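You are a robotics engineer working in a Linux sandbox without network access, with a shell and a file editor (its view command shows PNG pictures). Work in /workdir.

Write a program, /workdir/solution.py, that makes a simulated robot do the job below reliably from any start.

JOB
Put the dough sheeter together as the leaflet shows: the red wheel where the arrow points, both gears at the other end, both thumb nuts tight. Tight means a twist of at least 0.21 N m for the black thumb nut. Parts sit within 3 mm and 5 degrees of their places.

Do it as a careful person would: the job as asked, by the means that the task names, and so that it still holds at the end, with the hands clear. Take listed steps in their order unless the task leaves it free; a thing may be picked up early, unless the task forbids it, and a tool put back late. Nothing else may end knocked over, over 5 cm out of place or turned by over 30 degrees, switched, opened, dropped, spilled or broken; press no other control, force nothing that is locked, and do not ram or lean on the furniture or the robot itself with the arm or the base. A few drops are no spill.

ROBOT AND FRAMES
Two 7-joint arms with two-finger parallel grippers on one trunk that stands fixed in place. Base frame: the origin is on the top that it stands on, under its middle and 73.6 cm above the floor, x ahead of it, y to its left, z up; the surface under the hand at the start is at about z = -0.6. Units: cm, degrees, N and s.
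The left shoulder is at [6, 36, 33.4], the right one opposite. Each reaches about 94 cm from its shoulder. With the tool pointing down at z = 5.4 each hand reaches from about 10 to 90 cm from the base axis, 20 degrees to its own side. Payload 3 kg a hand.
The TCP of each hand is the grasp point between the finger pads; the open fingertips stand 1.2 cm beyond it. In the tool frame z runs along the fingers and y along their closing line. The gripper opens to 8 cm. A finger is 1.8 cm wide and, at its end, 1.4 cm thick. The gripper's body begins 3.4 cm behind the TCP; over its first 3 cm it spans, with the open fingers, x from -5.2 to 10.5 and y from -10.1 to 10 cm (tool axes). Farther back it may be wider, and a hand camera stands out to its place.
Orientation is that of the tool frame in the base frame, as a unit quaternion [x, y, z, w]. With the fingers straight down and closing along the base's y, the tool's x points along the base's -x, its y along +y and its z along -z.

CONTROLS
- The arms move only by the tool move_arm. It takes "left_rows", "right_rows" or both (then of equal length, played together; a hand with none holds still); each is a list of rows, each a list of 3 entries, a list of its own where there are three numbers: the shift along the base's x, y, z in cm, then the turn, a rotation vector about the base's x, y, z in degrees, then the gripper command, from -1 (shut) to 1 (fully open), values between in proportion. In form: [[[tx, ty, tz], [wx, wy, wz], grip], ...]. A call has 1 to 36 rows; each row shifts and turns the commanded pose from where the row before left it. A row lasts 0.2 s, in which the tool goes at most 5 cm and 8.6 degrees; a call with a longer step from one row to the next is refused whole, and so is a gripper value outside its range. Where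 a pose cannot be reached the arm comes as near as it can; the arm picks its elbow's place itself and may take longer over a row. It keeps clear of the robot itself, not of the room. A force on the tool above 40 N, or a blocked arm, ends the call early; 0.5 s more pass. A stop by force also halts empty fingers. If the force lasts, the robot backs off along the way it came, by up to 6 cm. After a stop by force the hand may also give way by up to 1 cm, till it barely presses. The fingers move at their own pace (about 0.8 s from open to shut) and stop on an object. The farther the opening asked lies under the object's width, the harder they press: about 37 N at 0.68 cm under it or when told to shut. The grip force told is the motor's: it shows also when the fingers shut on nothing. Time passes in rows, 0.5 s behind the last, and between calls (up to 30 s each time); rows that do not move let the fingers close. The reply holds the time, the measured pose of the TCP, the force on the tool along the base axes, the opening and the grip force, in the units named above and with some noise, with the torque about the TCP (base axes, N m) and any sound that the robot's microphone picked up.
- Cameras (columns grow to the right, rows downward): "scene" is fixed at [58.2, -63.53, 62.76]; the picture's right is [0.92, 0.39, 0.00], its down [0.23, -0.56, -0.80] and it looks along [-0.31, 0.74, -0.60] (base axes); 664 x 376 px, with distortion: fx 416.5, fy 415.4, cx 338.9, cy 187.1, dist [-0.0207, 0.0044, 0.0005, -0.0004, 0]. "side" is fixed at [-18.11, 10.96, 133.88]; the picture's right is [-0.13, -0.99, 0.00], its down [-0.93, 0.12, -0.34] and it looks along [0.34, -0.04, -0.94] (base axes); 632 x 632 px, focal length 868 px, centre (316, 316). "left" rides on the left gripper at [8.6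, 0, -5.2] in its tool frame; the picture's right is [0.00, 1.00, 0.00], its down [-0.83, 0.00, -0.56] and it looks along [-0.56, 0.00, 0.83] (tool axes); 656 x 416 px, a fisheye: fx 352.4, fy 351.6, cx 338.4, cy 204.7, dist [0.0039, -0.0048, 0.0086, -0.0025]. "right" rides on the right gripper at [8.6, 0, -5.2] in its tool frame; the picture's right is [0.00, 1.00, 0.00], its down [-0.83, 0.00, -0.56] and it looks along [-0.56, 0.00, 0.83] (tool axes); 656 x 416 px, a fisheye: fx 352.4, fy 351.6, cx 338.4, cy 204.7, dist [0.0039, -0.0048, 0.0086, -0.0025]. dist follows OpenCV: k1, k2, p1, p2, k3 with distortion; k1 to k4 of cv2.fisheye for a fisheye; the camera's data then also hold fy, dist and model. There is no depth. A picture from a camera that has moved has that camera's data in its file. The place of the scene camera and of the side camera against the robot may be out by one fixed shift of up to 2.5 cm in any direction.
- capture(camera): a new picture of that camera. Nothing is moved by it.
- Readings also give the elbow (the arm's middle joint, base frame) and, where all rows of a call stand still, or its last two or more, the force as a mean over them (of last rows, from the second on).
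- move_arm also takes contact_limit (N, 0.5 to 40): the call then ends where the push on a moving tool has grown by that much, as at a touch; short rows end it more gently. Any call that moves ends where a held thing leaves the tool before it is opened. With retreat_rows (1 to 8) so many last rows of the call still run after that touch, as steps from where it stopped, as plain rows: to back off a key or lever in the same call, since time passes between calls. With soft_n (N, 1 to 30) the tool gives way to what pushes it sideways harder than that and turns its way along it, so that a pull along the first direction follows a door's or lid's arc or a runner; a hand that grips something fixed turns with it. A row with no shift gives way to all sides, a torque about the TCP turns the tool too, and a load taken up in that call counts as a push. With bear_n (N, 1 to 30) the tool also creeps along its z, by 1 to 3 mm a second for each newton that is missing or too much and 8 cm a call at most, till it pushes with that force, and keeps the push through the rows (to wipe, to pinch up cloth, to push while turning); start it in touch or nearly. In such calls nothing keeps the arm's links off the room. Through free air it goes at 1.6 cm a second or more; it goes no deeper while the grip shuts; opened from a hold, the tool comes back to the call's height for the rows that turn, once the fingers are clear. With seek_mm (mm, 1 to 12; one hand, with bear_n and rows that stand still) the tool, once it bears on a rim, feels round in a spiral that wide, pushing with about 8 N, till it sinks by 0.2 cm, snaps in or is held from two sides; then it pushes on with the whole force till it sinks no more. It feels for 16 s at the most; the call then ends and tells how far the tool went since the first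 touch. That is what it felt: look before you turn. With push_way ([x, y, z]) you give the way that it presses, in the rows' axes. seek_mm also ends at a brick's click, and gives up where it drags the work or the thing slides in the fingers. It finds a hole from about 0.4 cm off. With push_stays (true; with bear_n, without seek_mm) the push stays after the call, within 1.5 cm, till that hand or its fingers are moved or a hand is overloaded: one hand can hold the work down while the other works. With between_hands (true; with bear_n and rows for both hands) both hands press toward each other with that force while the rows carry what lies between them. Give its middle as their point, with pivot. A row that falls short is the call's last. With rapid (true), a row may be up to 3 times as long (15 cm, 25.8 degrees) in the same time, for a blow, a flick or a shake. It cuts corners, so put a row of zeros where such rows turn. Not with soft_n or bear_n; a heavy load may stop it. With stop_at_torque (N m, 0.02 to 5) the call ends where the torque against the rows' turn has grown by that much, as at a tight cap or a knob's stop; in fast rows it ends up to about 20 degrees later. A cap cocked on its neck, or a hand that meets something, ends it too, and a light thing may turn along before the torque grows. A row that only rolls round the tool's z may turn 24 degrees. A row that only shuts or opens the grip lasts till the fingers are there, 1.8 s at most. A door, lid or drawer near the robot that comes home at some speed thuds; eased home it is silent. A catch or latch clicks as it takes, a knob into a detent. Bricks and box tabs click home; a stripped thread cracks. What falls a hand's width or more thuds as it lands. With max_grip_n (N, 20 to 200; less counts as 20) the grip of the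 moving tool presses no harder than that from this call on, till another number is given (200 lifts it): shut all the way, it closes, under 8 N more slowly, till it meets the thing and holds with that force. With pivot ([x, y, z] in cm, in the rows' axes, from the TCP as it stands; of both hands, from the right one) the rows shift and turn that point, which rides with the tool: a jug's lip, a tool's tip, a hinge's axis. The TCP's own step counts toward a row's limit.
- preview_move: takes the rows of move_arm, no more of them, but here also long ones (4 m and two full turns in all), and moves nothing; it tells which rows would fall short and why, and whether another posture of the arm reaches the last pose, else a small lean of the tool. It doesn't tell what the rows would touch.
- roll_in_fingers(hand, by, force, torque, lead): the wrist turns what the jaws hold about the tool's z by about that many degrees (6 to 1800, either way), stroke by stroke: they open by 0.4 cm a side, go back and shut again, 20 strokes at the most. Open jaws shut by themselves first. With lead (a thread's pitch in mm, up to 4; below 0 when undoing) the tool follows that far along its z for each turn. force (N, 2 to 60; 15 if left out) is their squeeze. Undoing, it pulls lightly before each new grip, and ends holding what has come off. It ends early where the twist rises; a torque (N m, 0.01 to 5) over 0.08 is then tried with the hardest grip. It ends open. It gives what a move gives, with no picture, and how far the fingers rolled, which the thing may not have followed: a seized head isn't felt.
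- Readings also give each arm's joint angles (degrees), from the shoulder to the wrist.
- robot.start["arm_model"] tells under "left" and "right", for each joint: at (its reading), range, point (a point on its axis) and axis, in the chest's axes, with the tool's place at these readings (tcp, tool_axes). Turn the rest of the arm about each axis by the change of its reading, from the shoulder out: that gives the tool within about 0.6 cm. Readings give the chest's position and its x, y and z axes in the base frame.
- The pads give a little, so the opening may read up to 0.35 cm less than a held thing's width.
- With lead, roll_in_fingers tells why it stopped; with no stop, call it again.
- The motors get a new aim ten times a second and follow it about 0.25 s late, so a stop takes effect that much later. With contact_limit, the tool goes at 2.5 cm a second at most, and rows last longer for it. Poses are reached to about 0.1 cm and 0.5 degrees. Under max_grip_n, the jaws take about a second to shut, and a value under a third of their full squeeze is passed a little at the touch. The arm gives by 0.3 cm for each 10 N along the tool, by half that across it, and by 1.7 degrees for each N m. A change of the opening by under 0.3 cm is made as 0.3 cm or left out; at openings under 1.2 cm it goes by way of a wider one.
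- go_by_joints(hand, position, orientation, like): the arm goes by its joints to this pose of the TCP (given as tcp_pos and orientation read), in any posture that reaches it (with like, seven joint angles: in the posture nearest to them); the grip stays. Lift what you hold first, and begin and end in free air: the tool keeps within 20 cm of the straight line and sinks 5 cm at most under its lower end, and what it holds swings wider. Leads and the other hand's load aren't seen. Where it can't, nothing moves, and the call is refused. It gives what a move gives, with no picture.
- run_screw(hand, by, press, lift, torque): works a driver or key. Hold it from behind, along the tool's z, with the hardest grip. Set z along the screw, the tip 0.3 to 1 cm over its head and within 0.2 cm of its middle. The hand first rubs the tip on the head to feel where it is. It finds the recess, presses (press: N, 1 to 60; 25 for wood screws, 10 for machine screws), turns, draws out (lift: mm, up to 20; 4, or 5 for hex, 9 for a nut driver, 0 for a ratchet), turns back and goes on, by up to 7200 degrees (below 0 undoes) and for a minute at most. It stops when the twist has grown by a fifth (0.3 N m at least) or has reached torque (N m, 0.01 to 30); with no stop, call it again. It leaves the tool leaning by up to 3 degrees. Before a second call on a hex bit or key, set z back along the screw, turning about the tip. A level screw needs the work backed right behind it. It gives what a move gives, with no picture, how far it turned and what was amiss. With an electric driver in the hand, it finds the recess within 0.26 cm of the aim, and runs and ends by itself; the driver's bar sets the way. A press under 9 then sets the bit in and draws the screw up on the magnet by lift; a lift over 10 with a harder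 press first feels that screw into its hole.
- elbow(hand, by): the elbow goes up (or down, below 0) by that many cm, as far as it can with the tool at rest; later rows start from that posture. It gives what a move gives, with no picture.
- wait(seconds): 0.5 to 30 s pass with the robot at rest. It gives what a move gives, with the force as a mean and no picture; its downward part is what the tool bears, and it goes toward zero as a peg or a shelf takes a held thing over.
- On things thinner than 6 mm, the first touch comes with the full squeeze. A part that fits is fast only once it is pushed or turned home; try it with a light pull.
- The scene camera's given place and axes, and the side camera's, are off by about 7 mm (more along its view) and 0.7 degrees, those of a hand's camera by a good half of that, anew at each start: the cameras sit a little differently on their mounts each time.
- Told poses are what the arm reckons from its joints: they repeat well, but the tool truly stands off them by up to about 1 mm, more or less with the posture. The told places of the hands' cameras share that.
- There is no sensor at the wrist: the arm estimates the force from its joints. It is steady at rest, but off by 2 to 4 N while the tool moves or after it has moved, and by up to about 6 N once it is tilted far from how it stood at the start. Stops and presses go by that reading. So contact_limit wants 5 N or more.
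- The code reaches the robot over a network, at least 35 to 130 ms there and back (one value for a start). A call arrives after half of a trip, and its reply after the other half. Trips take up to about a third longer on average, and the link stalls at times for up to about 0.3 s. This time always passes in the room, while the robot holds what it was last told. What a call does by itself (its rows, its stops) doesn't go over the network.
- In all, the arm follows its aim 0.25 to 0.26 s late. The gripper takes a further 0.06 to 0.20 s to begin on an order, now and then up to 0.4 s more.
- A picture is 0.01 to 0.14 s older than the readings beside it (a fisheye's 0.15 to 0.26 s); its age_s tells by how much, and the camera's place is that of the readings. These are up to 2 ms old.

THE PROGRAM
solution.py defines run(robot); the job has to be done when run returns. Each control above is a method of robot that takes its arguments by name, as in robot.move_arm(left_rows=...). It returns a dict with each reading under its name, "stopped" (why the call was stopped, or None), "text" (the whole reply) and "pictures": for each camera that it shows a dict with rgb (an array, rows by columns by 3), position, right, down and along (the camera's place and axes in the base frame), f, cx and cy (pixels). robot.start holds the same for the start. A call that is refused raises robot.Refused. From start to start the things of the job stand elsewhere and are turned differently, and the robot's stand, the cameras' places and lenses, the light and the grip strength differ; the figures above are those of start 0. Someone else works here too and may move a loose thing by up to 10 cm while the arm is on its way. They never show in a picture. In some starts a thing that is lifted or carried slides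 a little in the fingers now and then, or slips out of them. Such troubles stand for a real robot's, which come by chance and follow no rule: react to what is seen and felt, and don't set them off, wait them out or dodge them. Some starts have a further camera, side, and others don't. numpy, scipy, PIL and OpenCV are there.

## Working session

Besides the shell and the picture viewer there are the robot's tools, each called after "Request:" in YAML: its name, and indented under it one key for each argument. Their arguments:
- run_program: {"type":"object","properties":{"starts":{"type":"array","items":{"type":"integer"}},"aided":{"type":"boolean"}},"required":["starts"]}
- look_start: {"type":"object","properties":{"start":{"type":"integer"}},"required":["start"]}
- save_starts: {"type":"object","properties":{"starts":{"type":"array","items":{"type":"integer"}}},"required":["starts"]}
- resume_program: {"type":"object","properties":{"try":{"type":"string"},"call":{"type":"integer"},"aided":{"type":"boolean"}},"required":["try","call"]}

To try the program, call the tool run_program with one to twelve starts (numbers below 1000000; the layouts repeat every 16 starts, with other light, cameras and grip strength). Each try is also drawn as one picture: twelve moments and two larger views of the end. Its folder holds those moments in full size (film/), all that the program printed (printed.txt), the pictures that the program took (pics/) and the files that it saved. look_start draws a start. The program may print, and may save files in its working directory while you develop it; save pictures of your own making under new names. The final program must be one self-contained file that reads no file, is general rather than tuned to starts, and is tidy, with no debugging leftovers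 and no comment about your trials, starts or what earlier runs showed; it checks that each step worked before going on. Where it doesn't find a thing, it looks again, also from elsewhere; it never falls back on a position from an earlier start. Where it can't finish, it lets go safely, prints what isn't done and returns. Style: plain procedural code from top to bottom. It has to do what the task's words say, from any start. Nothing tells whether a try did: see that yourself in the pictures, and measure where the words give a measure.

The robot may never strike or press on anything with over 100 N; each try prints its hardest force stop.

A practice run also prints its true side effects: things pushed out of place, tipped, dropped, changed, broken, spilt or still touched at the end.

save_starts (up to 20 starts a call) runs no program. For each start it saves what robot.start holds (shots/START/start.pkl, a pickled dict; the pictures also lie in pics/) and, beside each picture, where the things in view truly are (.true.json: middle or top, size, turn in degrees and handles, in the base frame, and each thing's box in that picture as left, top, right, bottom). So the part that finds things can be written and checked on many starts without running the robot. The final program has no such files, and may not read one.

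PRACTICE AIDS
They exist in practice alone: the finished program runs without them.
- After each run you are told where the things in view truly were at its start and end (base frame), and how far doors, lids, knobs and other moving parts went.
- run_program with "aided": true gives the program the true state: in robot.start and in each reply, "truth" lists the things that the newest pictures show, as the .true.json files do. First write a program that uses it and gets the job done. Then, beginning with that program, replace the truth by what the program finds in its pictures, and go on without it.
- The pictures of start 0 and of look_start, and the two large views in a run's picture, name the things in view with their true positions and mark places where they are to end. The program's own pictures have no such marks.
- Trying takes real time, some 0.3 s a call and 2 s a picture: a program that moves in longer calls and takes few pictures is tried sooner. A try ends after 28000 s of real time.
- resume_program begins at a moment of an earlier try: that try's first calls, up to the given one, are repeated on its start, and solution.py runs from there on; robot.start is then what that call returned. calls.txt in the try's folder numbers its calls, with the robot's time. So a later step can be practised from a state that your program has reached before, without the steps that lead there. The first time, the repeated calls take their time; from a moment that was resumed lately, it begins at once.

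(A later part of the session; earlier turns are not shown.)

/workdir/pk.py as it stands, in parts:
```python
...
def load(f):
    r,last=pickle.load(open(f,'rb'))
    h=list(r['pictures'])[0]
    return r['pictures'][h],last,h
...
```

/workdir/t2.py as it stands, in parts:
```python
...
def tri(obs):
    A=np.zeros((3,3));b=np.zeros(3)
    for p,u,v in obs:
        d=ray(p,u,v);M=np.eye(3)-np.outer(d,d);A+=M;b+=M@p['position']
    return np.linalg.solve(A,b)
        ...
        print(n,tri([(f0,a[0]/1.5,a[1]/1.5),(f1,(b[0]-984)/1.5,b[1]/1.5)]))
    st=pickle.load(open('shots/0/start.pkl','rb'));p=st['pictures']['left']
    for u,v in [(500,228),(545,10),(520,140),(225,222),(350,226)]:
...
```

```bash
cd /workdir; mkdir -p src; cat > src/a_head.py <<'E'
"""Assembles the dough sheeter with two arms and their hand cameras.

Lengths are cm, angles degrees unless named otherwise. A pose is a 4 x 4 matrix.
"""
import cv2
import numpy as np
from scipy.spatial.transform import Rotation

HANDS = ('left', 'right')
OTHER = {'left': 'right', 'right': 'left'}
X, Y, Z = np.eye(3)


# ---------------------------------------------------------------- poses

def turn(axis, degrees):
    """Rotation matrix about an axis."""
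    axis = np.asarray(axis, float)
    return cv2.Rodrigues(axis / np.linalg.norm(axis) * np.radians(degrees))[0]


def pose(place=(0, 0, 0), axes=None):
    matrix = np.eye(4)
    matrix[:3, 3] = place
    if axes is not None:
        matrix[:3, :3] = axes
    return matrix


def nudge(six):
    """Pose from a shift and a rotation vector in degrees."""
    return pose(six[:3], cv2.Rodrigues(np.radians(six[3:6]))[0])


def inverse(matrix):
    return pose(-matrix[:3, :3].T @ matrix[:3, 3], matrix[:3, :3].T)


def apply(matrix, points):
    return np.asarray(points, float) @ matrix[:3, :3].T + matrix[:3, 3]


def shifted(matrix, by):
    return pose(matrix[:3, 3] + by, matrix[:3, :3])


def rotation_vector(axes):
    return np.degrees(Rotation.from_matrix(axes).as_rotvec())


def angle_between(first, second):
    cosine = (np.trace(first[:3, :3].T @ second[:3, :3]) - 1) / 2
    return np.degrees(np.arccos(np.clip(cosine, -1, 1)))


def distance(first, second):
    return np.linalg.norm(first[:3, 3] - second[:3, 3])


def unit(vector):
    return vector / np.maximum(np.linalg.norm(vector, axis=-1, keepdims=True), 1e-9)


def heading(vector):
    return np.degrees(np.arctan2(vector[1], vector[0]))


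def wrapped(degrees):
    return (degrees + 180) % 360 - 180


E
cat > src/c_edges.py <<'E'
# ---------------------------------------------------------------- cameras and edge fitting

def project(lens, points):
    """Pixels of points given in the axes of a fisheye camera."""
    radius = np.maximum(np.hypot(points[..., 0], points[..., 1]), 1e-9)
    angle = np.arctan2(radius, points[..., 2])
    square = angle * angle
    k = lens['dist']
    spread = angle * (1 + square * (k[0] + square * (k[1] + square * (k[2] + square * k[3])))) / radius
    return points[..., :2] * spread[..., None] * lens['f'] + lens['centre']


def pixel_rays(lens, pixels):
    """Unit rays, in the camera's axes, through pixels."""
    flat = (np.asarray(pixels, float) - lens['centre']) / lens['f']
    spread = np.maximum(np.linalg.norm(flat, axis=-1), 1e-9)
    angle, k = spread, lens['dist']
    for _ in range(4):
        square = angle * angle
        angle = spread / (1 + square * (k[0] + square * (k[1] + square * (k[2] + square * k[3]))))
    return np.concatenate([flat * (np.sin(angle) / spread)[..., None], np.cos(angle)[..., None]], -1)


def inside_distance(solids, points):
    """Signed distance from each point to the nearest of the solids."""
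    solids = solids[solids[:, 0] != HOLE]
    offset = np.abs(points[:, None, :] - solids[:, 1:4])
    over = offset - solids[:, 4:7]
    for kind, (first, second) in ((ROD_X, (1, 2)), (ROD_Z, (0, 1))):
        rods = solids[:, 0] == kind
        if rods.any():
            radial = np.hypot(offset[:, rods, first], offset[:, rods, second])
            over[:, rods, first] = radial - solids[rods, 4 + first]
            over[:, rods, second] = -1e3
    outside = np.sqrt((np.maximum(over, 0) ** 2).sum(-1))
    return (outside + np.minimum(over.max(-1), 0)).min(1)


def hidden(solids, eye, points, shrink=0.04):
    """Which points the solids hide from an eye, all in the solids' own axes."""
    solids = solids[solids[:, 0] != HOLE]
    start = eye - solids[:, 1:4]
    way = (points - eye)[:, None, :] + 1e-9
    half = solids[:, 4:7] - shrink
    half[:, :2] -= solids[:, 7:8]
    first, second = (-half - start) / way, (half - start) / way
    enter, leave = np.minimum(first, second).max(-1), np.maximum(first, second).min(-1)
    for kind, across in ((ROD_X, [1, 2]), (ROD_Z, [0, 1])):
        rods = solids[:, 0] == kind
        if rods.any():
            origin, direction = start[rods][:, across], way[:, :, across]
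            a = (direction ** 2).sum(-1)
            b = (direction * origin).sum(-1)
            root = b * b - a * ((origin ** 2).sum(-1) - half[rods, across[0]] ** 2)
            reach = np.sqrt(np.maximum(root, 0))
            enter[:, rods] = np.maximum(enter[:, rods], (-b - reach) / a)
            leave[:, rods] = np.where(root > 0, np.minimum(leave[:, rods], (-b + reach) / a), -1)
    return ((enter < leave) & (enter < 1) & (leave > 0)).any(1)


def solid_points(solids, owner, spots):
    """Points given as shares of their solids' half sizes."""
    half = solids[owner, 4:7].copy()
    half[:, :2] -= solids[owner, 7:8] * (spots[:, 2:3] + 1) / 2
    return solids[owner, 1:4] + half * spots


def crease_spots(solids, spacing):
    """Samples of the sharp edges: owning solid, spot, and a second spot further along the edge."""
    rows = []
    for index, solid in enumerate(solids):
        if solid[0] == BOX:
            for axis in range(3):
                count = max(2, int(round(2 * solid[4 + axis] / spacing)))
                for first in (-1, 1):
                    for second in (-1, 1):
                        for share in (np.arange(count) + 0.5) / count * 2 - 1:
                            spot = np.roll([share, first, second], axis)
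                            rows.append([index, *spot, *(spot + 0.01 * np.eye(3)[axis])])
        else:
            axis = 0 if solid[0] == ROD_X else 2
            count = max(12, int(2 * np.pi * solid[5] / spacing))
            for end in (-1, 1):
                for angle in np.arange(count) * 2 * np.pi / count:
                    rows.append([index, *np.roll([end, np.cos(angle), np.sin(angle)], axis),
                                 *np.roll([end, np.cos(angle + 0.01), np.sin(angle + 0.01)], axis)])
    rows = np.array(rows)
    owner, spots, ahead = rows[:, 0].astype(int), rows[:, 1:4], rows[:, 4:7]
    points = solid_points(solids, owner, spots)
    along = unit(solid_points(solids, owner, ahead) - points)
    side = unit(np.cross(along, np.where(np.abs(along[:, 2:3]) > 0.9, X, Z) + 1e-6))
    side = np.where((solids[owner, :1] == ROD_X), X, side)
    other = np.cross(along, side)
    filled = sum(inside_distance(solids, points + 0.03 * (a * side + b * other)) < 0
                 for a in (-1, 1) for b in (-1, 1))
    sharp = (filled % 2 == 1) | (solids[owner, 0] == HOLE) | (solids[owner, 7] > 0)
    return owner[sharp], spots[sharp], ahead[sharp]


def outline_spots(model, eye):
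    """The sharp edges plus the flanks of the round solids as an eye sees them."""
    solids = model['solids']
    if 'creases' not in model:
        model['creases'] = crease_spots(solids, model['spacing'])
    owner, spots, ahead = ([part] for part in model['creases'])
    for index in np.flatnonzero((solids[:, 0] == ROD_X) | (solids[:, 0] == ROD_Z)):
        axis = 0 if solids[index, 0] == ROD_X else 2
        _, a, b = np.roll(eye - solids[index, 1:4], -axis)
        count = int(round(2 * solids[index, 4 + axis] / model['spacing']))
        if count == 0 or np.hypot(a, b) <= solids[index, 5]:
            continue
        shares = (np.arange(count) + 0.5) / count * 2 - 1
        for sign in (-1, 1):
            angle = np.arctan2(b, a) + sign * np.arccos(solids[index, 5] / np.hypot(a, b))
            flank = np.roll(np.c_[shares, np.tile([np.cos(angle), np.sin(angle)], (count, 1))], axis, 1)
            owner.append(np.full(count, index))
            spots.append(flank)
            ahead.append(flank + 0.01 * np.eye(3)[axis])
    return np.concatenate(owner), np.concatenate(spots), np.concatenate(ahead)


def visible_edges(view, model, seen, scale, screens):
    """Edge samples that show in a view; seen and the screens' poses are in the camera's axes."""
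    solids = model['solids']
    eye = inverse(seen)[:3, 3] / scale
    owner, spots, ahead = outline_spots(model, eye)
    points = solid_points(solids, owner, spots)
    in_camera = apply(seen, points * scale)
    pixels = project(view['lens'], in_camera)
    step = project(view['lens'], apply(seen, solid_points(solids, owner, ahead) * scale)) - pixels
    height, width = view['image'].shape[:2]
    good = (in_camera[:, 2] > 1) & (pixels > 5).all(1) & (pixels < [width - 6, height - 6]).all(1)
    good[good] = ~hidden(solids, eye, points[good] + 0.03 * unit(eye - points[good]))
    good &= (solids[owner, 0] != HOLE) | (spots[:, 2] * (eye[2] - solids[owner, 3]) > 0)
    for screen, screen_seen, screen_scale in screens:
        back = inverse(screen_seen)
        good[good] = ~hidden(screen, back[:3, 3] / screen_scale, apply(back, in_camera[good]) / screen_scale)
    along = unit(step[good])
    return {'points': points[good], 'pixels': pixels[good], 'normal': np.c_[-along[:, 1], along[:, 0]],
            'owner': owner[good], 'spots': spots[good]}


def sample(image, pixels):
    pixels = pixels.astype(np.float32)
    return cv2.remap(image, pixels[..., 0], pixels[..., 1], cv2.INTER_LINEAR, borderMode=cv2.BORDER_REPLICATE)


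def edge_candidates(view, edges, reach):
    """For each sample the offsets along its normal of the strongest colour steps, with their strengths."""
    steps = np.arange(-reach - 1.5, reach + 1.6, 0.5)
    normal = edges['normal']
    along = np.c_[normal[:, 1], -normal[:, 0]]
    line = edges['pixels'][:, None] + steps[None, :, None] * normal[:, None]
    profile = sum(sample(view['image'], line + side * along[:, None]) for side in (-1.3, 0, 1.3)) / 3
    slope = np.linalg.norm(profile[:, 4:] - profile[:, :-4], axis=-1)
    before, here, after = slope[:, :-2], slope[:, 1:-1], slope[:, 2:]
    peaks = np.where((here >= before) & (here > after), here, 0)
    offsets = steps[3:-3] + 0.25 * (before - after) / np.minimum(before - 2 * here + after, -1e-6)
    best = np.argsort(-peaks, 1)[:, :4]
    rows = np.arange(len(peaks))[:, None]
    strength = np.clip((peaks[rows, best] - view['grain']) / (peaks[rows, best] + 2 * view['grain']), 0, 1)
    return np.where(strength > 0, offsets[rows, best], 1e3), strength


def fit_edges(sights, place, start, spread, reaches=(8, 5, 3, 2)):
    """Fits models to the edges in pictures.

    sights: (view, model, screens) each. place(values) gives for each sight the model's pose in the
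    camera's axes and its scale. start and spread are the prior of the values.
    Returns the values, the share of edges that were found, and the values' covariance.
    """
    start, spread = np.asarray(start, float), np.asarray(spread, float)
    values, share, normal_matrix = start.copy(), 0.0, np.diag(spread ** -2.0)

    def offsets_of(found, at):
        placed = place(at)
        return np.concatenate([
            ((project(sights[index][0]['lens'], apply(placed[index][0], edges['points'] * placed[index][1]))
              - edges['pixels']) * edges['normal']).sum(1) for index, edges in found])

    for reach in reaches:
        found = [(index, visible_edges(view, model, seen, scale, screens))
                 for index, ((view, model, screens), (seen, scale)) in enumerate(zip(sights, place(values)))]
        found = [(index, edges) for index, edges in found if len(edges['points'])]
        if not found:
            return values, 0.0, np.linalg.inv(normal_matrix)
        candidates = [edge_candidates(sights[index][0], edges, reach) for index, edges in found]
        offsets, strength = (np.concatenate(part) for part in zip(*candidates))
        slope = np.array([offsets_of(found, values + step) / 1e-3 for step in np.eye(len(values)) * 1e-3]).T
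        change = np.zeros(len(values))
        for width in np.geomspace(reach * 0.6, max(0.6, reach * 0.2), 6):
            miss = offsets - (slope @ change)[:, None]
            pull = strength * np.exp(-0.5 * (miss / width) ** 2)
            pull = pull / (pull.sum(1, keepdims=True) + 0.15) * strength / max(width, 1.0) ** 2
            weight = pull.sum(1)
            normal_matrix = slope.T @ (slope * weight[:, None]) + np.diag(spread ** -2.0)
            change += np.linalg.solve(normal_matrix,
                                      slope.T @ (pull * miss).sum(1) + (start - values - change) / spread ** 2)
        miss = offsets - (slope @ change)[:, None]
        share = float(np.mean((np.sqrt(strength) * np.exp(-0.5 * (miss / 0.8) ** 2)).max(1)))
        values = values + change
    return values, share, np.linalg.inv(normal_matrix)


def make_view(picture, hand, mount, opening):
    """A hand camera's picture made ready for fitting; tool is the hand's pose when it was taken."""
    told = pose(picture['position'], np.c_[picture['right'], picture['down'], picture['along']])
    told[:3, :3] = Rotation.from_matrix(told[:3, :3]).as_matrix()
    image = cv2.GaussianBlur(np.log(picture['rgb'].astype(np.float32) + 30), (0, 0), 0.6)
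    steps = np.linalg.norm(image[:, 2:] - image[:, :-2], axis=-1)
    lens = {'f': np.array([picture['f'], picture['fy']]), 'dist': np.asarray(picture['dist']),
            'centre': np.array([picture['cx'], picture['cy']])}
    return {'hand': hand, 'rgb': picture['rgb'], 'image': image, 'lens': lens, 'opening': opening,
            'tool': told @ inverse(mount), 'grain': max(0.012, 1.3 * float(np.median(steps)))}


E
cat > dev.py <<'E'
import pickle,glob,os,sys,time
import numpy as np, cv2
np.set_printoptions(precision=3,suppress=True,linewidth=170)
BOX,ROD_X,ROD_Z,HOLE=0,1,2,3
exec(open('src/a_head.py').read()); exec(open('src/c_edges.py').read())
def box(c,h,t=0): return [BOX,*c,*h,t]
def rodx(x0,x1,r,y=0,z=0): return [ROD_X,(x0+x1)/2,y,z,abs(x1-x0)/2,r,r,0]
def rodz(x,y,z0,z1,r,kind=ROD_Z): return [kind,x,y,(z0+z1)/2,r,r,(z1-z0)/2,0]
AX=np.array([[0,1,0],[-0.8268,0,-0.5625],[-0.5625,0,0.8268]]).T; AX=Rotation.from_matrix(AX).as_matrix()
TOLD={'left':pose([8.505,0.02,-5.113],AX),'right':pose([8.588,-0.105,-5.08],AX)}
def V(f):
    r,last=pickle.load(open(f,'rb')); h=list(r['pictures'])[0]
    v=make_view(r['pictures'][h],h,TOLD[h],last[h+'_gripper_width']); v['name']=os.path.basename(f)[:-4]; return v
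def overlay(view,items,sc=3,crop=None,gamma=0.7):
    im=(255*(view['rgb'][:,:,::-1]/255.)**gamma).astype(np.uint8)
    im=cv2.resize(im,None,fx=sc,fy=sc,interpolation=cv2.INTER_CUBIC); allp=[]
    for solids,seen,s in items:
        e=visible_edges(view,{'solids':solids,'spacing':0.15},seen,s,[])
        for p in e['pixels']: cv2.circle(im,tuple(np.round((p+0.5)*sc-0.5).astype(int)),1,(255,0,255),-1)
        allp.append(e['pixels'])
    if crop:
        p=np.concatenate(allp); c=((p.min(0)+p.max(0))/2*sc) if len(p) else np.array(im.shape[1::-1])/2
        im=cv2.getRectSubPix(im,crop,tuple(map(float,np.round(c))))
    cv2.putText(im,view.get('name',''),(3,14),0,0.5,(0,255,255),1)
    return im
def grid(ims,cols,out):
    ims=list(ims)
    while len(ims)%cols: ims.append(ims[0]*0)
    cv2.imwrite(out,np.vstack([np.hstack(ims[k:k+cols]) for k in range(0,len(ims),cols)]))
def fit_dims(views,build,x0,spread,seen_of,reaches=(10,7,5,3,3,2,2),spacing=0.3,screens=lambda v,x:[]):
    """build(x)->solids, seen_of(view,x)->pose in camera"""
    from scipy.optimize import least_squares
    x0=np.array(x0,float); x=x0.copy(); spread=np.array(spread,float)
    for reach in reaches:
        m={'solids':build(x),'spacing':spacing}
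        E=[(v,visible_edges(v,m,seen_of(v,x),1,screens(v,x))) for v in views]; E=[(v,e) for v,e in E if len(e['points'])]
        off,st=(np.concatenate(p) for p in zip(*[edge_candidates(v,e,reach) for v,e in E]))
        def res(x):
            s=build(x)
            return np.concatenate([((project(v['lens'],apply(seen_of(v,x),solid_points(s,e['owner'],e['spots'])))-e['pixels'])*e['normal']).sum(1) for v,e in E])
        J=np.array([res(x+d)/1e-4 for d in np.eye(len(x))*1e-4]).T
        ch=np.zeros(len(x))
        for w in np.geomspace(reach*0.6,max(0.6,reach*0.2),8):
            miss=off-(J@ch)[:,None]; pull=st*np.exp(-0.5*(miss/w)**2); pull=pull/(pull.sum(1,keepdims=True)+0.15)*st/max(w,1)**2
            N=J.T@(J*pull.sum(1)[:,None])+np.diag(spread**-2.)
            ch+=np.linalg.solve(N,J.T@(pull*miss).sum(1)+(x0-x-ch)/spread**2)
        x=x+ch
        miss=off-(J@ch)[:,None]; share=np.mean((np.sqrt(st)*np.exp(-0.5*(miss/0.8)**2)).max(1))
    print('share',round(share,3),'n',len(off))
    return x,np.sqrt(np.diag(np.linalg.inv(N)))
E
cat > t3.py <<'E'
from dev import *
views=[V(f'runs/002_start0/f{i}.pkl') for i in range(7)]+[V(f'runs/003_start0/fr{i}.pkl') for i in range(7)]+[V(f'runs/003_start0/wheel{i}.pkl') for i in (0,4)]
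D=dict(px=10.2,py=8.4,pt=0.8,ux=7.4,ut=0.85,slot=0.95,uy=2.95,sb=4.3,ut0=12.3,ut1=13.2,tap=0.2,sx=7.4,sy=2.0,sr=0.4,s1=15.5,qx=3.6,qy=6.2,qw=0.9,qd=0.9,q1=6.4,pr=0.3,p1=7.2,bx=8.7,by=7.0,br=0.45,b1=1.0)
K=list(D)
def build(x):
    d=dict(zip(K,x[16:])); g=type('g',(),d)
    S=[box((0,0,g.pt/2),(g.px,g.py,g.pt/2))]
    for a in(-1,1):
        S.append(box((a*g.ux,0,(g.pt+g.sb)/2),(g.ut,g.slot,(g.sb-g.pt)/2)))
        S.append(rodz(a*g.sx,a*g.sy,g.ut1,g.s1,g.sr))
        for b in(-1,1):
            S.append(box((a*g.ux,b*(g.slot+g.uy)/2,(g.pt+g.ut0)/2),(g.ut,(g.uy-g.slot)/2,(g.ut0-g.pt)/2)))
            S.append(box((a*g.ux,b*(g.slot+g.uy)/2,(g.ut1+g.ut0)/2),(g.ut,(g.uy-g.slot)/2,(g.ut1-g.ut0)/2),g.tap))
            S.append(box((a*g.qx,b*g.qy,(g.pt+g.q1)/2),(g.qw,g.qd,(g.q1-g.pt)/2)))
            S.append(rodz(a*g.qx,b*g.qy,g.q1,g.p1,g.pr))
            S.append(rodz(a*g.bx,b*g.by,g.pt,g.b1,g.br))
    return np.array(S)
def mount(h,x): return TOLD[h]@nudge(x[4:10] if h=='left' else x[10:16])
def seen(v,x): return inverse(v['tool']@mount(v['hand'],x))@pose(x[:3],turn(Z,x[3]))
FING=np.array([box((0,a*5.2,-1),(1.1,1.5,2.4)) for a in(-1,1)])
scr=lambda v,x:[(FING,inverse(mount(v['hand'],x)),1)]
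x0=np.array([33.0,0.35,-0.6,-91]+[0]*12+list(D.values()))
sp=np.array([1,1,0.02,3]+[.4,.4,.4,.5,.5,.5]*2+[0.01]*len(K))
x,_=fit_dims(views,build,x0,sp,seen,(14,10,8,6),screens=scr); print(x[:16])
sp[16:]=0.2
for k in range(2):
    x,sd=fit_dims(views,build,x,sp,seen,(6,5,4,3,3,2,2),screens=scr); print(x[:16]); print({k:round(float(a),2) for k,a in zip(K,x[16:])})
print(sd)
pickle.dump(x,open('cal0.pkl','wb'))
grid([overlay(v,[(build(x),seen(v,x),1)],2.5,(950,900)) for v in [views[i] for i in(1,8,12,13)]],2,'v/a.png')
E
time python t3.py
```

```text
share 0.512 n 22251
[ 33.061   0.409  -0.499 -91.156  -0.191  -0.295  -0.998   0.242  -0.56   -0.154   0.108  -0.      0.575   0.134  -0.059  -0.05 ]
share 0.562 n 22888
[ 33.062   0.417  -0.545 -91.027  -0.251  -0.251  -0.98    0.32   -0.442  -0.29    0.074   0.009   0.666   0.09    0.046  -0.171]
{'px': 10.0, 'py': 8.52, 'pt': 0.71, 'ux': 7.27, 'ut': 0.79, 'slot': 1.06, 'uy': 3.11, 'sb': 4.39, 'ut0': 12.67, 'ut1': 13.0, 'tap': 0.18, 'sx': 7.26, 'sy': 2.07, 'sr': 0.39, 's1': 15.06, 'qx': 3.53, 'qy': 6.05, 'qw': 0.84, 'qd': 1.15, 'q1': 6.67, 'pr': 0.3, 'p1': 7.38, 'bx': 8.55, 'by': 7.07, 'br': 0.51, 'b1': 0.9}
share 0.563 n 22888
[ 33.062   0.417  -0.565 -91.026  -0.252  -0.251  -0.976   0.33   -0.441  -0.291   0.073   0.008   0.67    0.095   0.047  -0.172]
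{'px': 10.0, 'py': 8.51, 'pt': 0.73, 'ux': 7.27, 'ut': 0.79, 'slot': 1.06, 'uy': 3.11, 'sb': 4.4, 'ut0': 12.69, 'ut1': 13.01, 'tap': 0.18, 'sx': 7.26, 'sy': 2.07, 'sr': 0.39, 's1': 15.08, 'qx': 3.53, 'qy': 6.05, 'qw': 0.84, 'qd': 1.15, 'q1': 6.68, 'pr': 0.3, 'p1': 7.4, 'bx': 8.55, 'by': 7.07, 'br': 0.51, 'b1': 0.91}
[0.002 0.002 0.011 0.016 0.008 0.01  0.008 0.022 0.017 0.015 0.007 0.009 0.009 0.02  0.015 0.014 0.004 0.004 0.012 0.002 0.002 0.002 0.002 0.016 0.012 0.012 0.004 0.005
 0.005 0.003 0.015 0.002 0.003 0.002 0.002 0.012 0.004 0.014 0.006 0.006 0.004 0.017]
real	0m8.919s
user	0m11.166s
sys	0m0.290s
```

View /workdir/v/a.png

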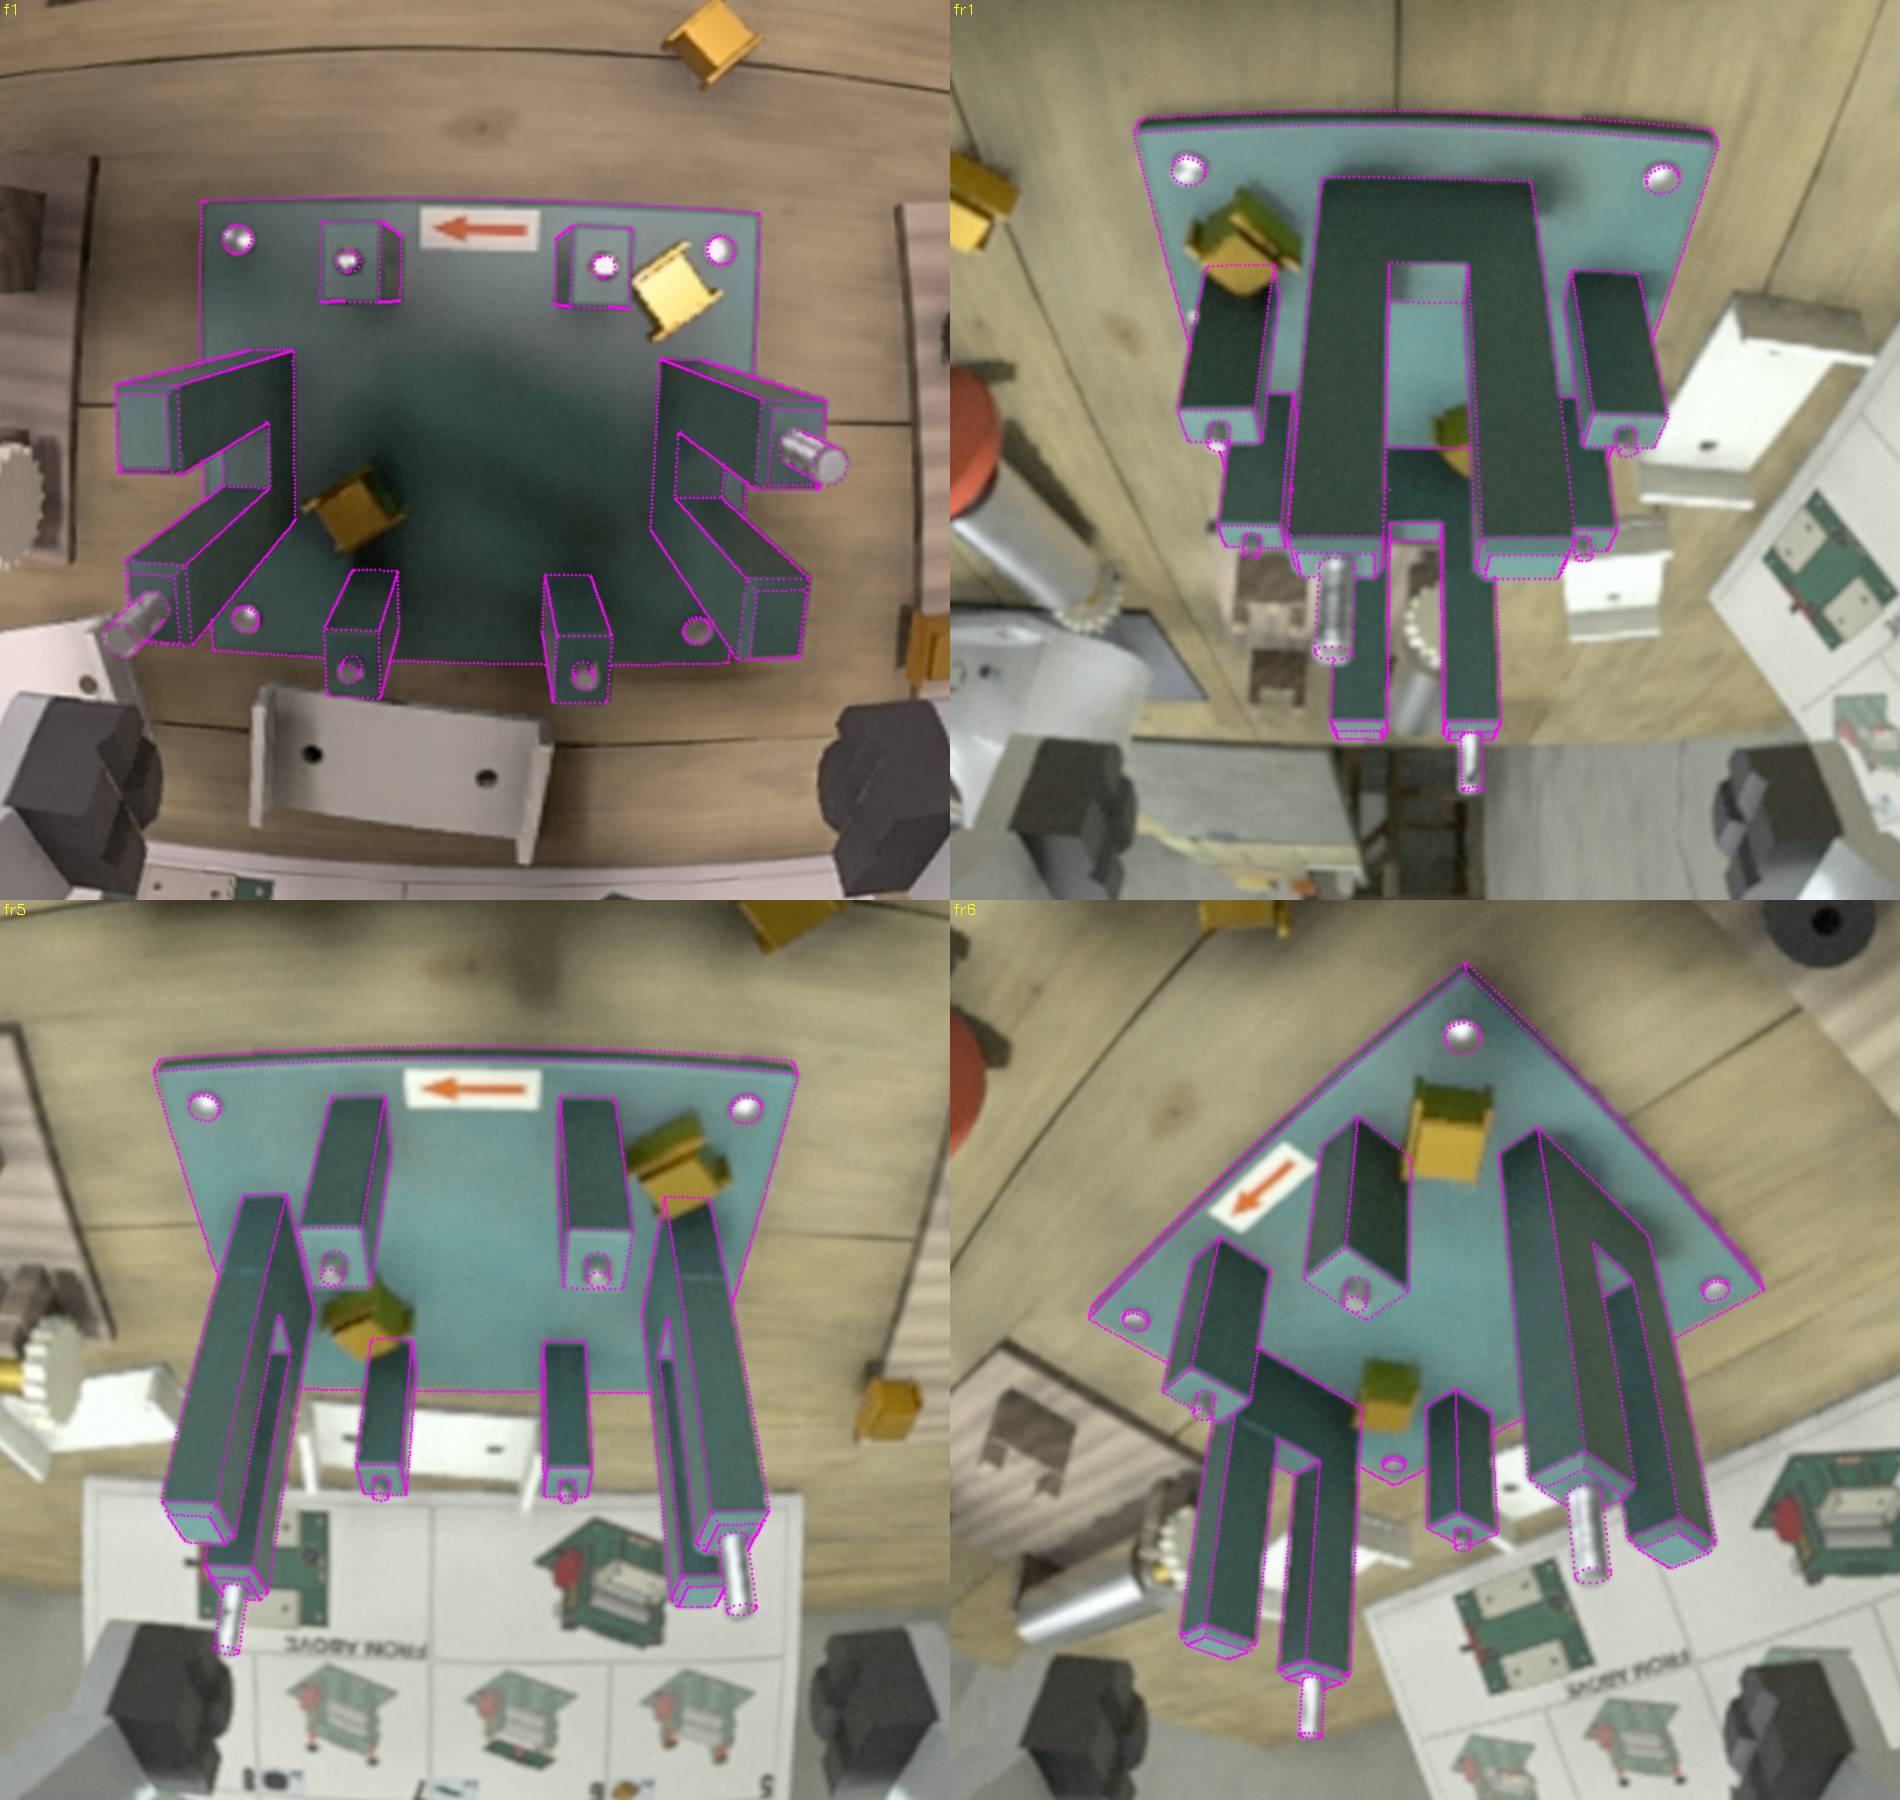

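```bash
cd /workdir; cat > t4.py <<'E'
from dev import *
c=pickle.load(open('cal0.pkl','rb'))
M={'left':TOLD['left']@nudge(c[4:10]),'right':TOLD['right']@nudge(c[10:16])}
FING=np.array([box((0,a*5.2,-1),(1.1,1.5,2.4)) for a in(-1,1)])
scr=lambda v,x:[(FING,inverse(M[v['hand']]),1)]
ims=[]
def go(name,files,T,D,mk,show,crop_sc,tilt=0.3,first=(10,8,6,4),fix=()):
    views=[V(f) for f in files]; K=list(D)
    build=lambda x: np.array(mk(type('g',(),dict(zip(K,x[6:])))))
    seen=lambda v,x: inverse(v['tool']@M[v['hand']])@T@nudge(x[:6])
    x=np.array([0]*6+list(D.values()),float); sp=np.array([.3,.3,.1,tilt,tilt,2]+[0.01]*len(K))
    x,_=fit_dims(views,build,x,sp,seen,first,0.12,scr); sp[6:]=0.15
    for k in range(2): x,sd=fit_dims(views,build,x,sp,seen,(5,4,3,3,2,2),0.12,scr)
    print(name,(T@nudge(x[:6]))[:3,3],x[3:6],{k:round(float(a),2) for k,a in zip(K,x[6:])})
    for i in show: ims.append(overlay(views[i],[(build(x),seen(views[i],x),1)],crop_sc,(620,420)))
R3='runs/003_start0/';R4='runs/004_start0/'
go('block',[R3+f'block{i}.pkl' for i in range(5)]+[R3+f'bridge{i}.pkl' for i in (0,2)],pose([41,18.8,1.6],turn(Z,91)),dict(cx=0.9,cy=1.0,cz=1.1,f1=1.15,fy=1.4,fz=0.75,fo=0,f0=0.9),
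   lambda g:[box((0,0,0),(g.cx,g.cy,g.cz))]+[box((a*(g.f1+g.cx)/2,0,g.fo),((g.f1-g.cx)/2,g.fy,g.fz)) for a in(-1,1)],[0,2,4],6)
go('nut',[R3+f'nut{i}.pkl' for i in range(3)]+[R3+f'fr{i}.pkl' for i in(2,4)],pose([28.9,19.2,1.25]),dict(r=1.5,h=0.75,rh=0.42),
   lambda g:[rodz(0,0,-g.h,g.h,g.r),rodz(0,0,-g.h,g.h,g.rh,HOLE)],[0,2],6)
go('plate',[R3+f'plate{i}.pkl' for i in range(5)],pose([44.2,-19.1,-0.6],turn(Z,-78)),dict(l=5.65,w=2.85,t=0.4,wt=0.45,h=2.4,hx=3.53,hr=0.38),
   lambda g:[box((0,0,g.t/2),(g.l-g.wt,g.w,g.t/2))]+[box((a*(g.l-g.wt/2),0,g.h/2),(g.wt/2,g.w,g.h/2)) for a in(-1,1)]+[rodz(a*g.hx,0,0,g.t,g.hr,HOLE) for a in(-1,1)],[0],2.8)
go('bridge',[R3+f'bridge{i}.pkl' for i in range(5)],pose([39.4,32.2,1.3],turn(Z,90)),dict(l=8.5,w=2.95,t=0.8,gl=3.3,gw=0.7,h=2.85,hx=7.26,hy=2.07,hr=0.48),
   lambda g:[box((0,0,g.t/2),(g.l,g.w,g.t/2)),box((0,0,(g.t+g.h)/2),(g.gl,g.gw,(g.h-g.t)/2))]+[rodz(a*g.hx,a*g.hy,0,g.t,g.hr,HOLE) for a in(-1,1)],[1,2],1.8)
go('plain',[R3+f'plain{i}.pkl' for i in range(5)],pose([33.8,-24.1,4.4],turn(Z,-96))@pose([0.6,0,0]),dict(b=6.0,r=1.85,j=0.95,j1=8.2,g0=-8.5,g1=-9.4,gr=2.0,c=6.25,cr=1.3),
   lambda g:[rodx(-g.b,g.b,g.r),rodx(g.g0,g.j1,g.j),rodx(g.g1,g.g0,g.gr),rodx(-g.c,g.c,g.cr)],[1,2],1.7,tilt=1)
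go('wheel',[R4+f'pole{i}.pkl' for i in range(3,8)],pose([13.4,-9.2,2.4],turn(Z,93)@turn(Y,-5))@pose([-1.5,0,0]),dict(b=6.0,r=1.85,j=0.95,g0=-8.5,g1=-9.4,gr=2.0,w0=8.6,w1=9.6,wr=3.65,k1=12.4,kr=0.55,ky=0,kz=-2.5,c=6.25,cr=1.3),
   lambda g:[rodx(-g.b,g.b,g.r),rodx(g.g0,g.w0,g.j),rodx(g.g1,g.g0,g.gr),rodx(g.w0,g.w1,g.wr),rodx(g.w1,g.k1,g.kr,g.ky,g.kz),rodx(-g.c,g.c,g.cr)],[2,4],2.0,tilt=1)
grid(ims,3,'v/a.png')
E
time python t4.py
```

```text
share 0.48 n 2046
share 0.501 n 2003
share 0.501 n 2002
block [40.992 18.701  1.542] [-0.386 -0.754  0.215] {'cx': 0.89, 'cy': 0.97, 'cz': 1.04, 'f1': 1.1, 'fy': 1.39, 'fz': 0.63, 'fo': 0.01, 'f0': 0.9}
share 0.495 n 788
share 0.555 n 746
share 0.555 n 736
nut [28.799 19.145  1.433] [ 0.199  0.049 -0.186] {'r': 1.41, 'h': 0.51, 'rh': 0.39}
share 0.725 n 3522
share 0.653 n 2522
share 0.769 n 3880
plate [ 44.204 -19.153  -0.027] [-0.147 -0.175 -0.539] {'l': 5.65, 'w': 2.83, 't': -0.0, 'wt': 0.49, 'h': 1.73, 'hx': 3.52, 'hr': 0.42}
share 0.528 n 3974
share 0.552 n 3944
share 0.553 n 3944
bridge [39.469 32.124  1.256] [ 0.087 -0.122  0.007] {'l': 8.53, 'w': 2.94, 't': 0.76, 'gl': 3.36, 'gw': 0.68, 'h': 2.62, 'hx': 7.29, 'hy': 2.08, 'hr': 0.44}
share 0.478 n 3195
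share 0.515 n 3307
share 0.515 n 3309
plain [ 33.773 -24.851   4.235] [ 0.048 -0.424 -0.352] {'b': 5.97, 'r': 2.02, 'j': 0.99, 'j1': 8.06, 'g0': -8.69, 'g1': -9.5, 'gr': 2.2, 'c': 6.24, 'cr': 1.43}
share 0.422 n 4967
share 0.498 n 4836
share 0.498 n 4836
wheel [ 13.454 -10.621   2.209] [-0.08   0.188  0.314] {'b': 6.02, 'r': 2.02, 'j': 1.0, 'g0': -8.68, 'g1': -9.63, 'gr': 1.88, 'w0': 8.67, 'w1': 9.9, 'wr': 3.42, 'k1': 12.26, 'kr': 0.56, 'ky': 0.0, 'kz': -2.64, 'c': 6.22, 'cr': 1.25}
real	0m5.107s
user	0m6.005s
sys	0m0.183s
```

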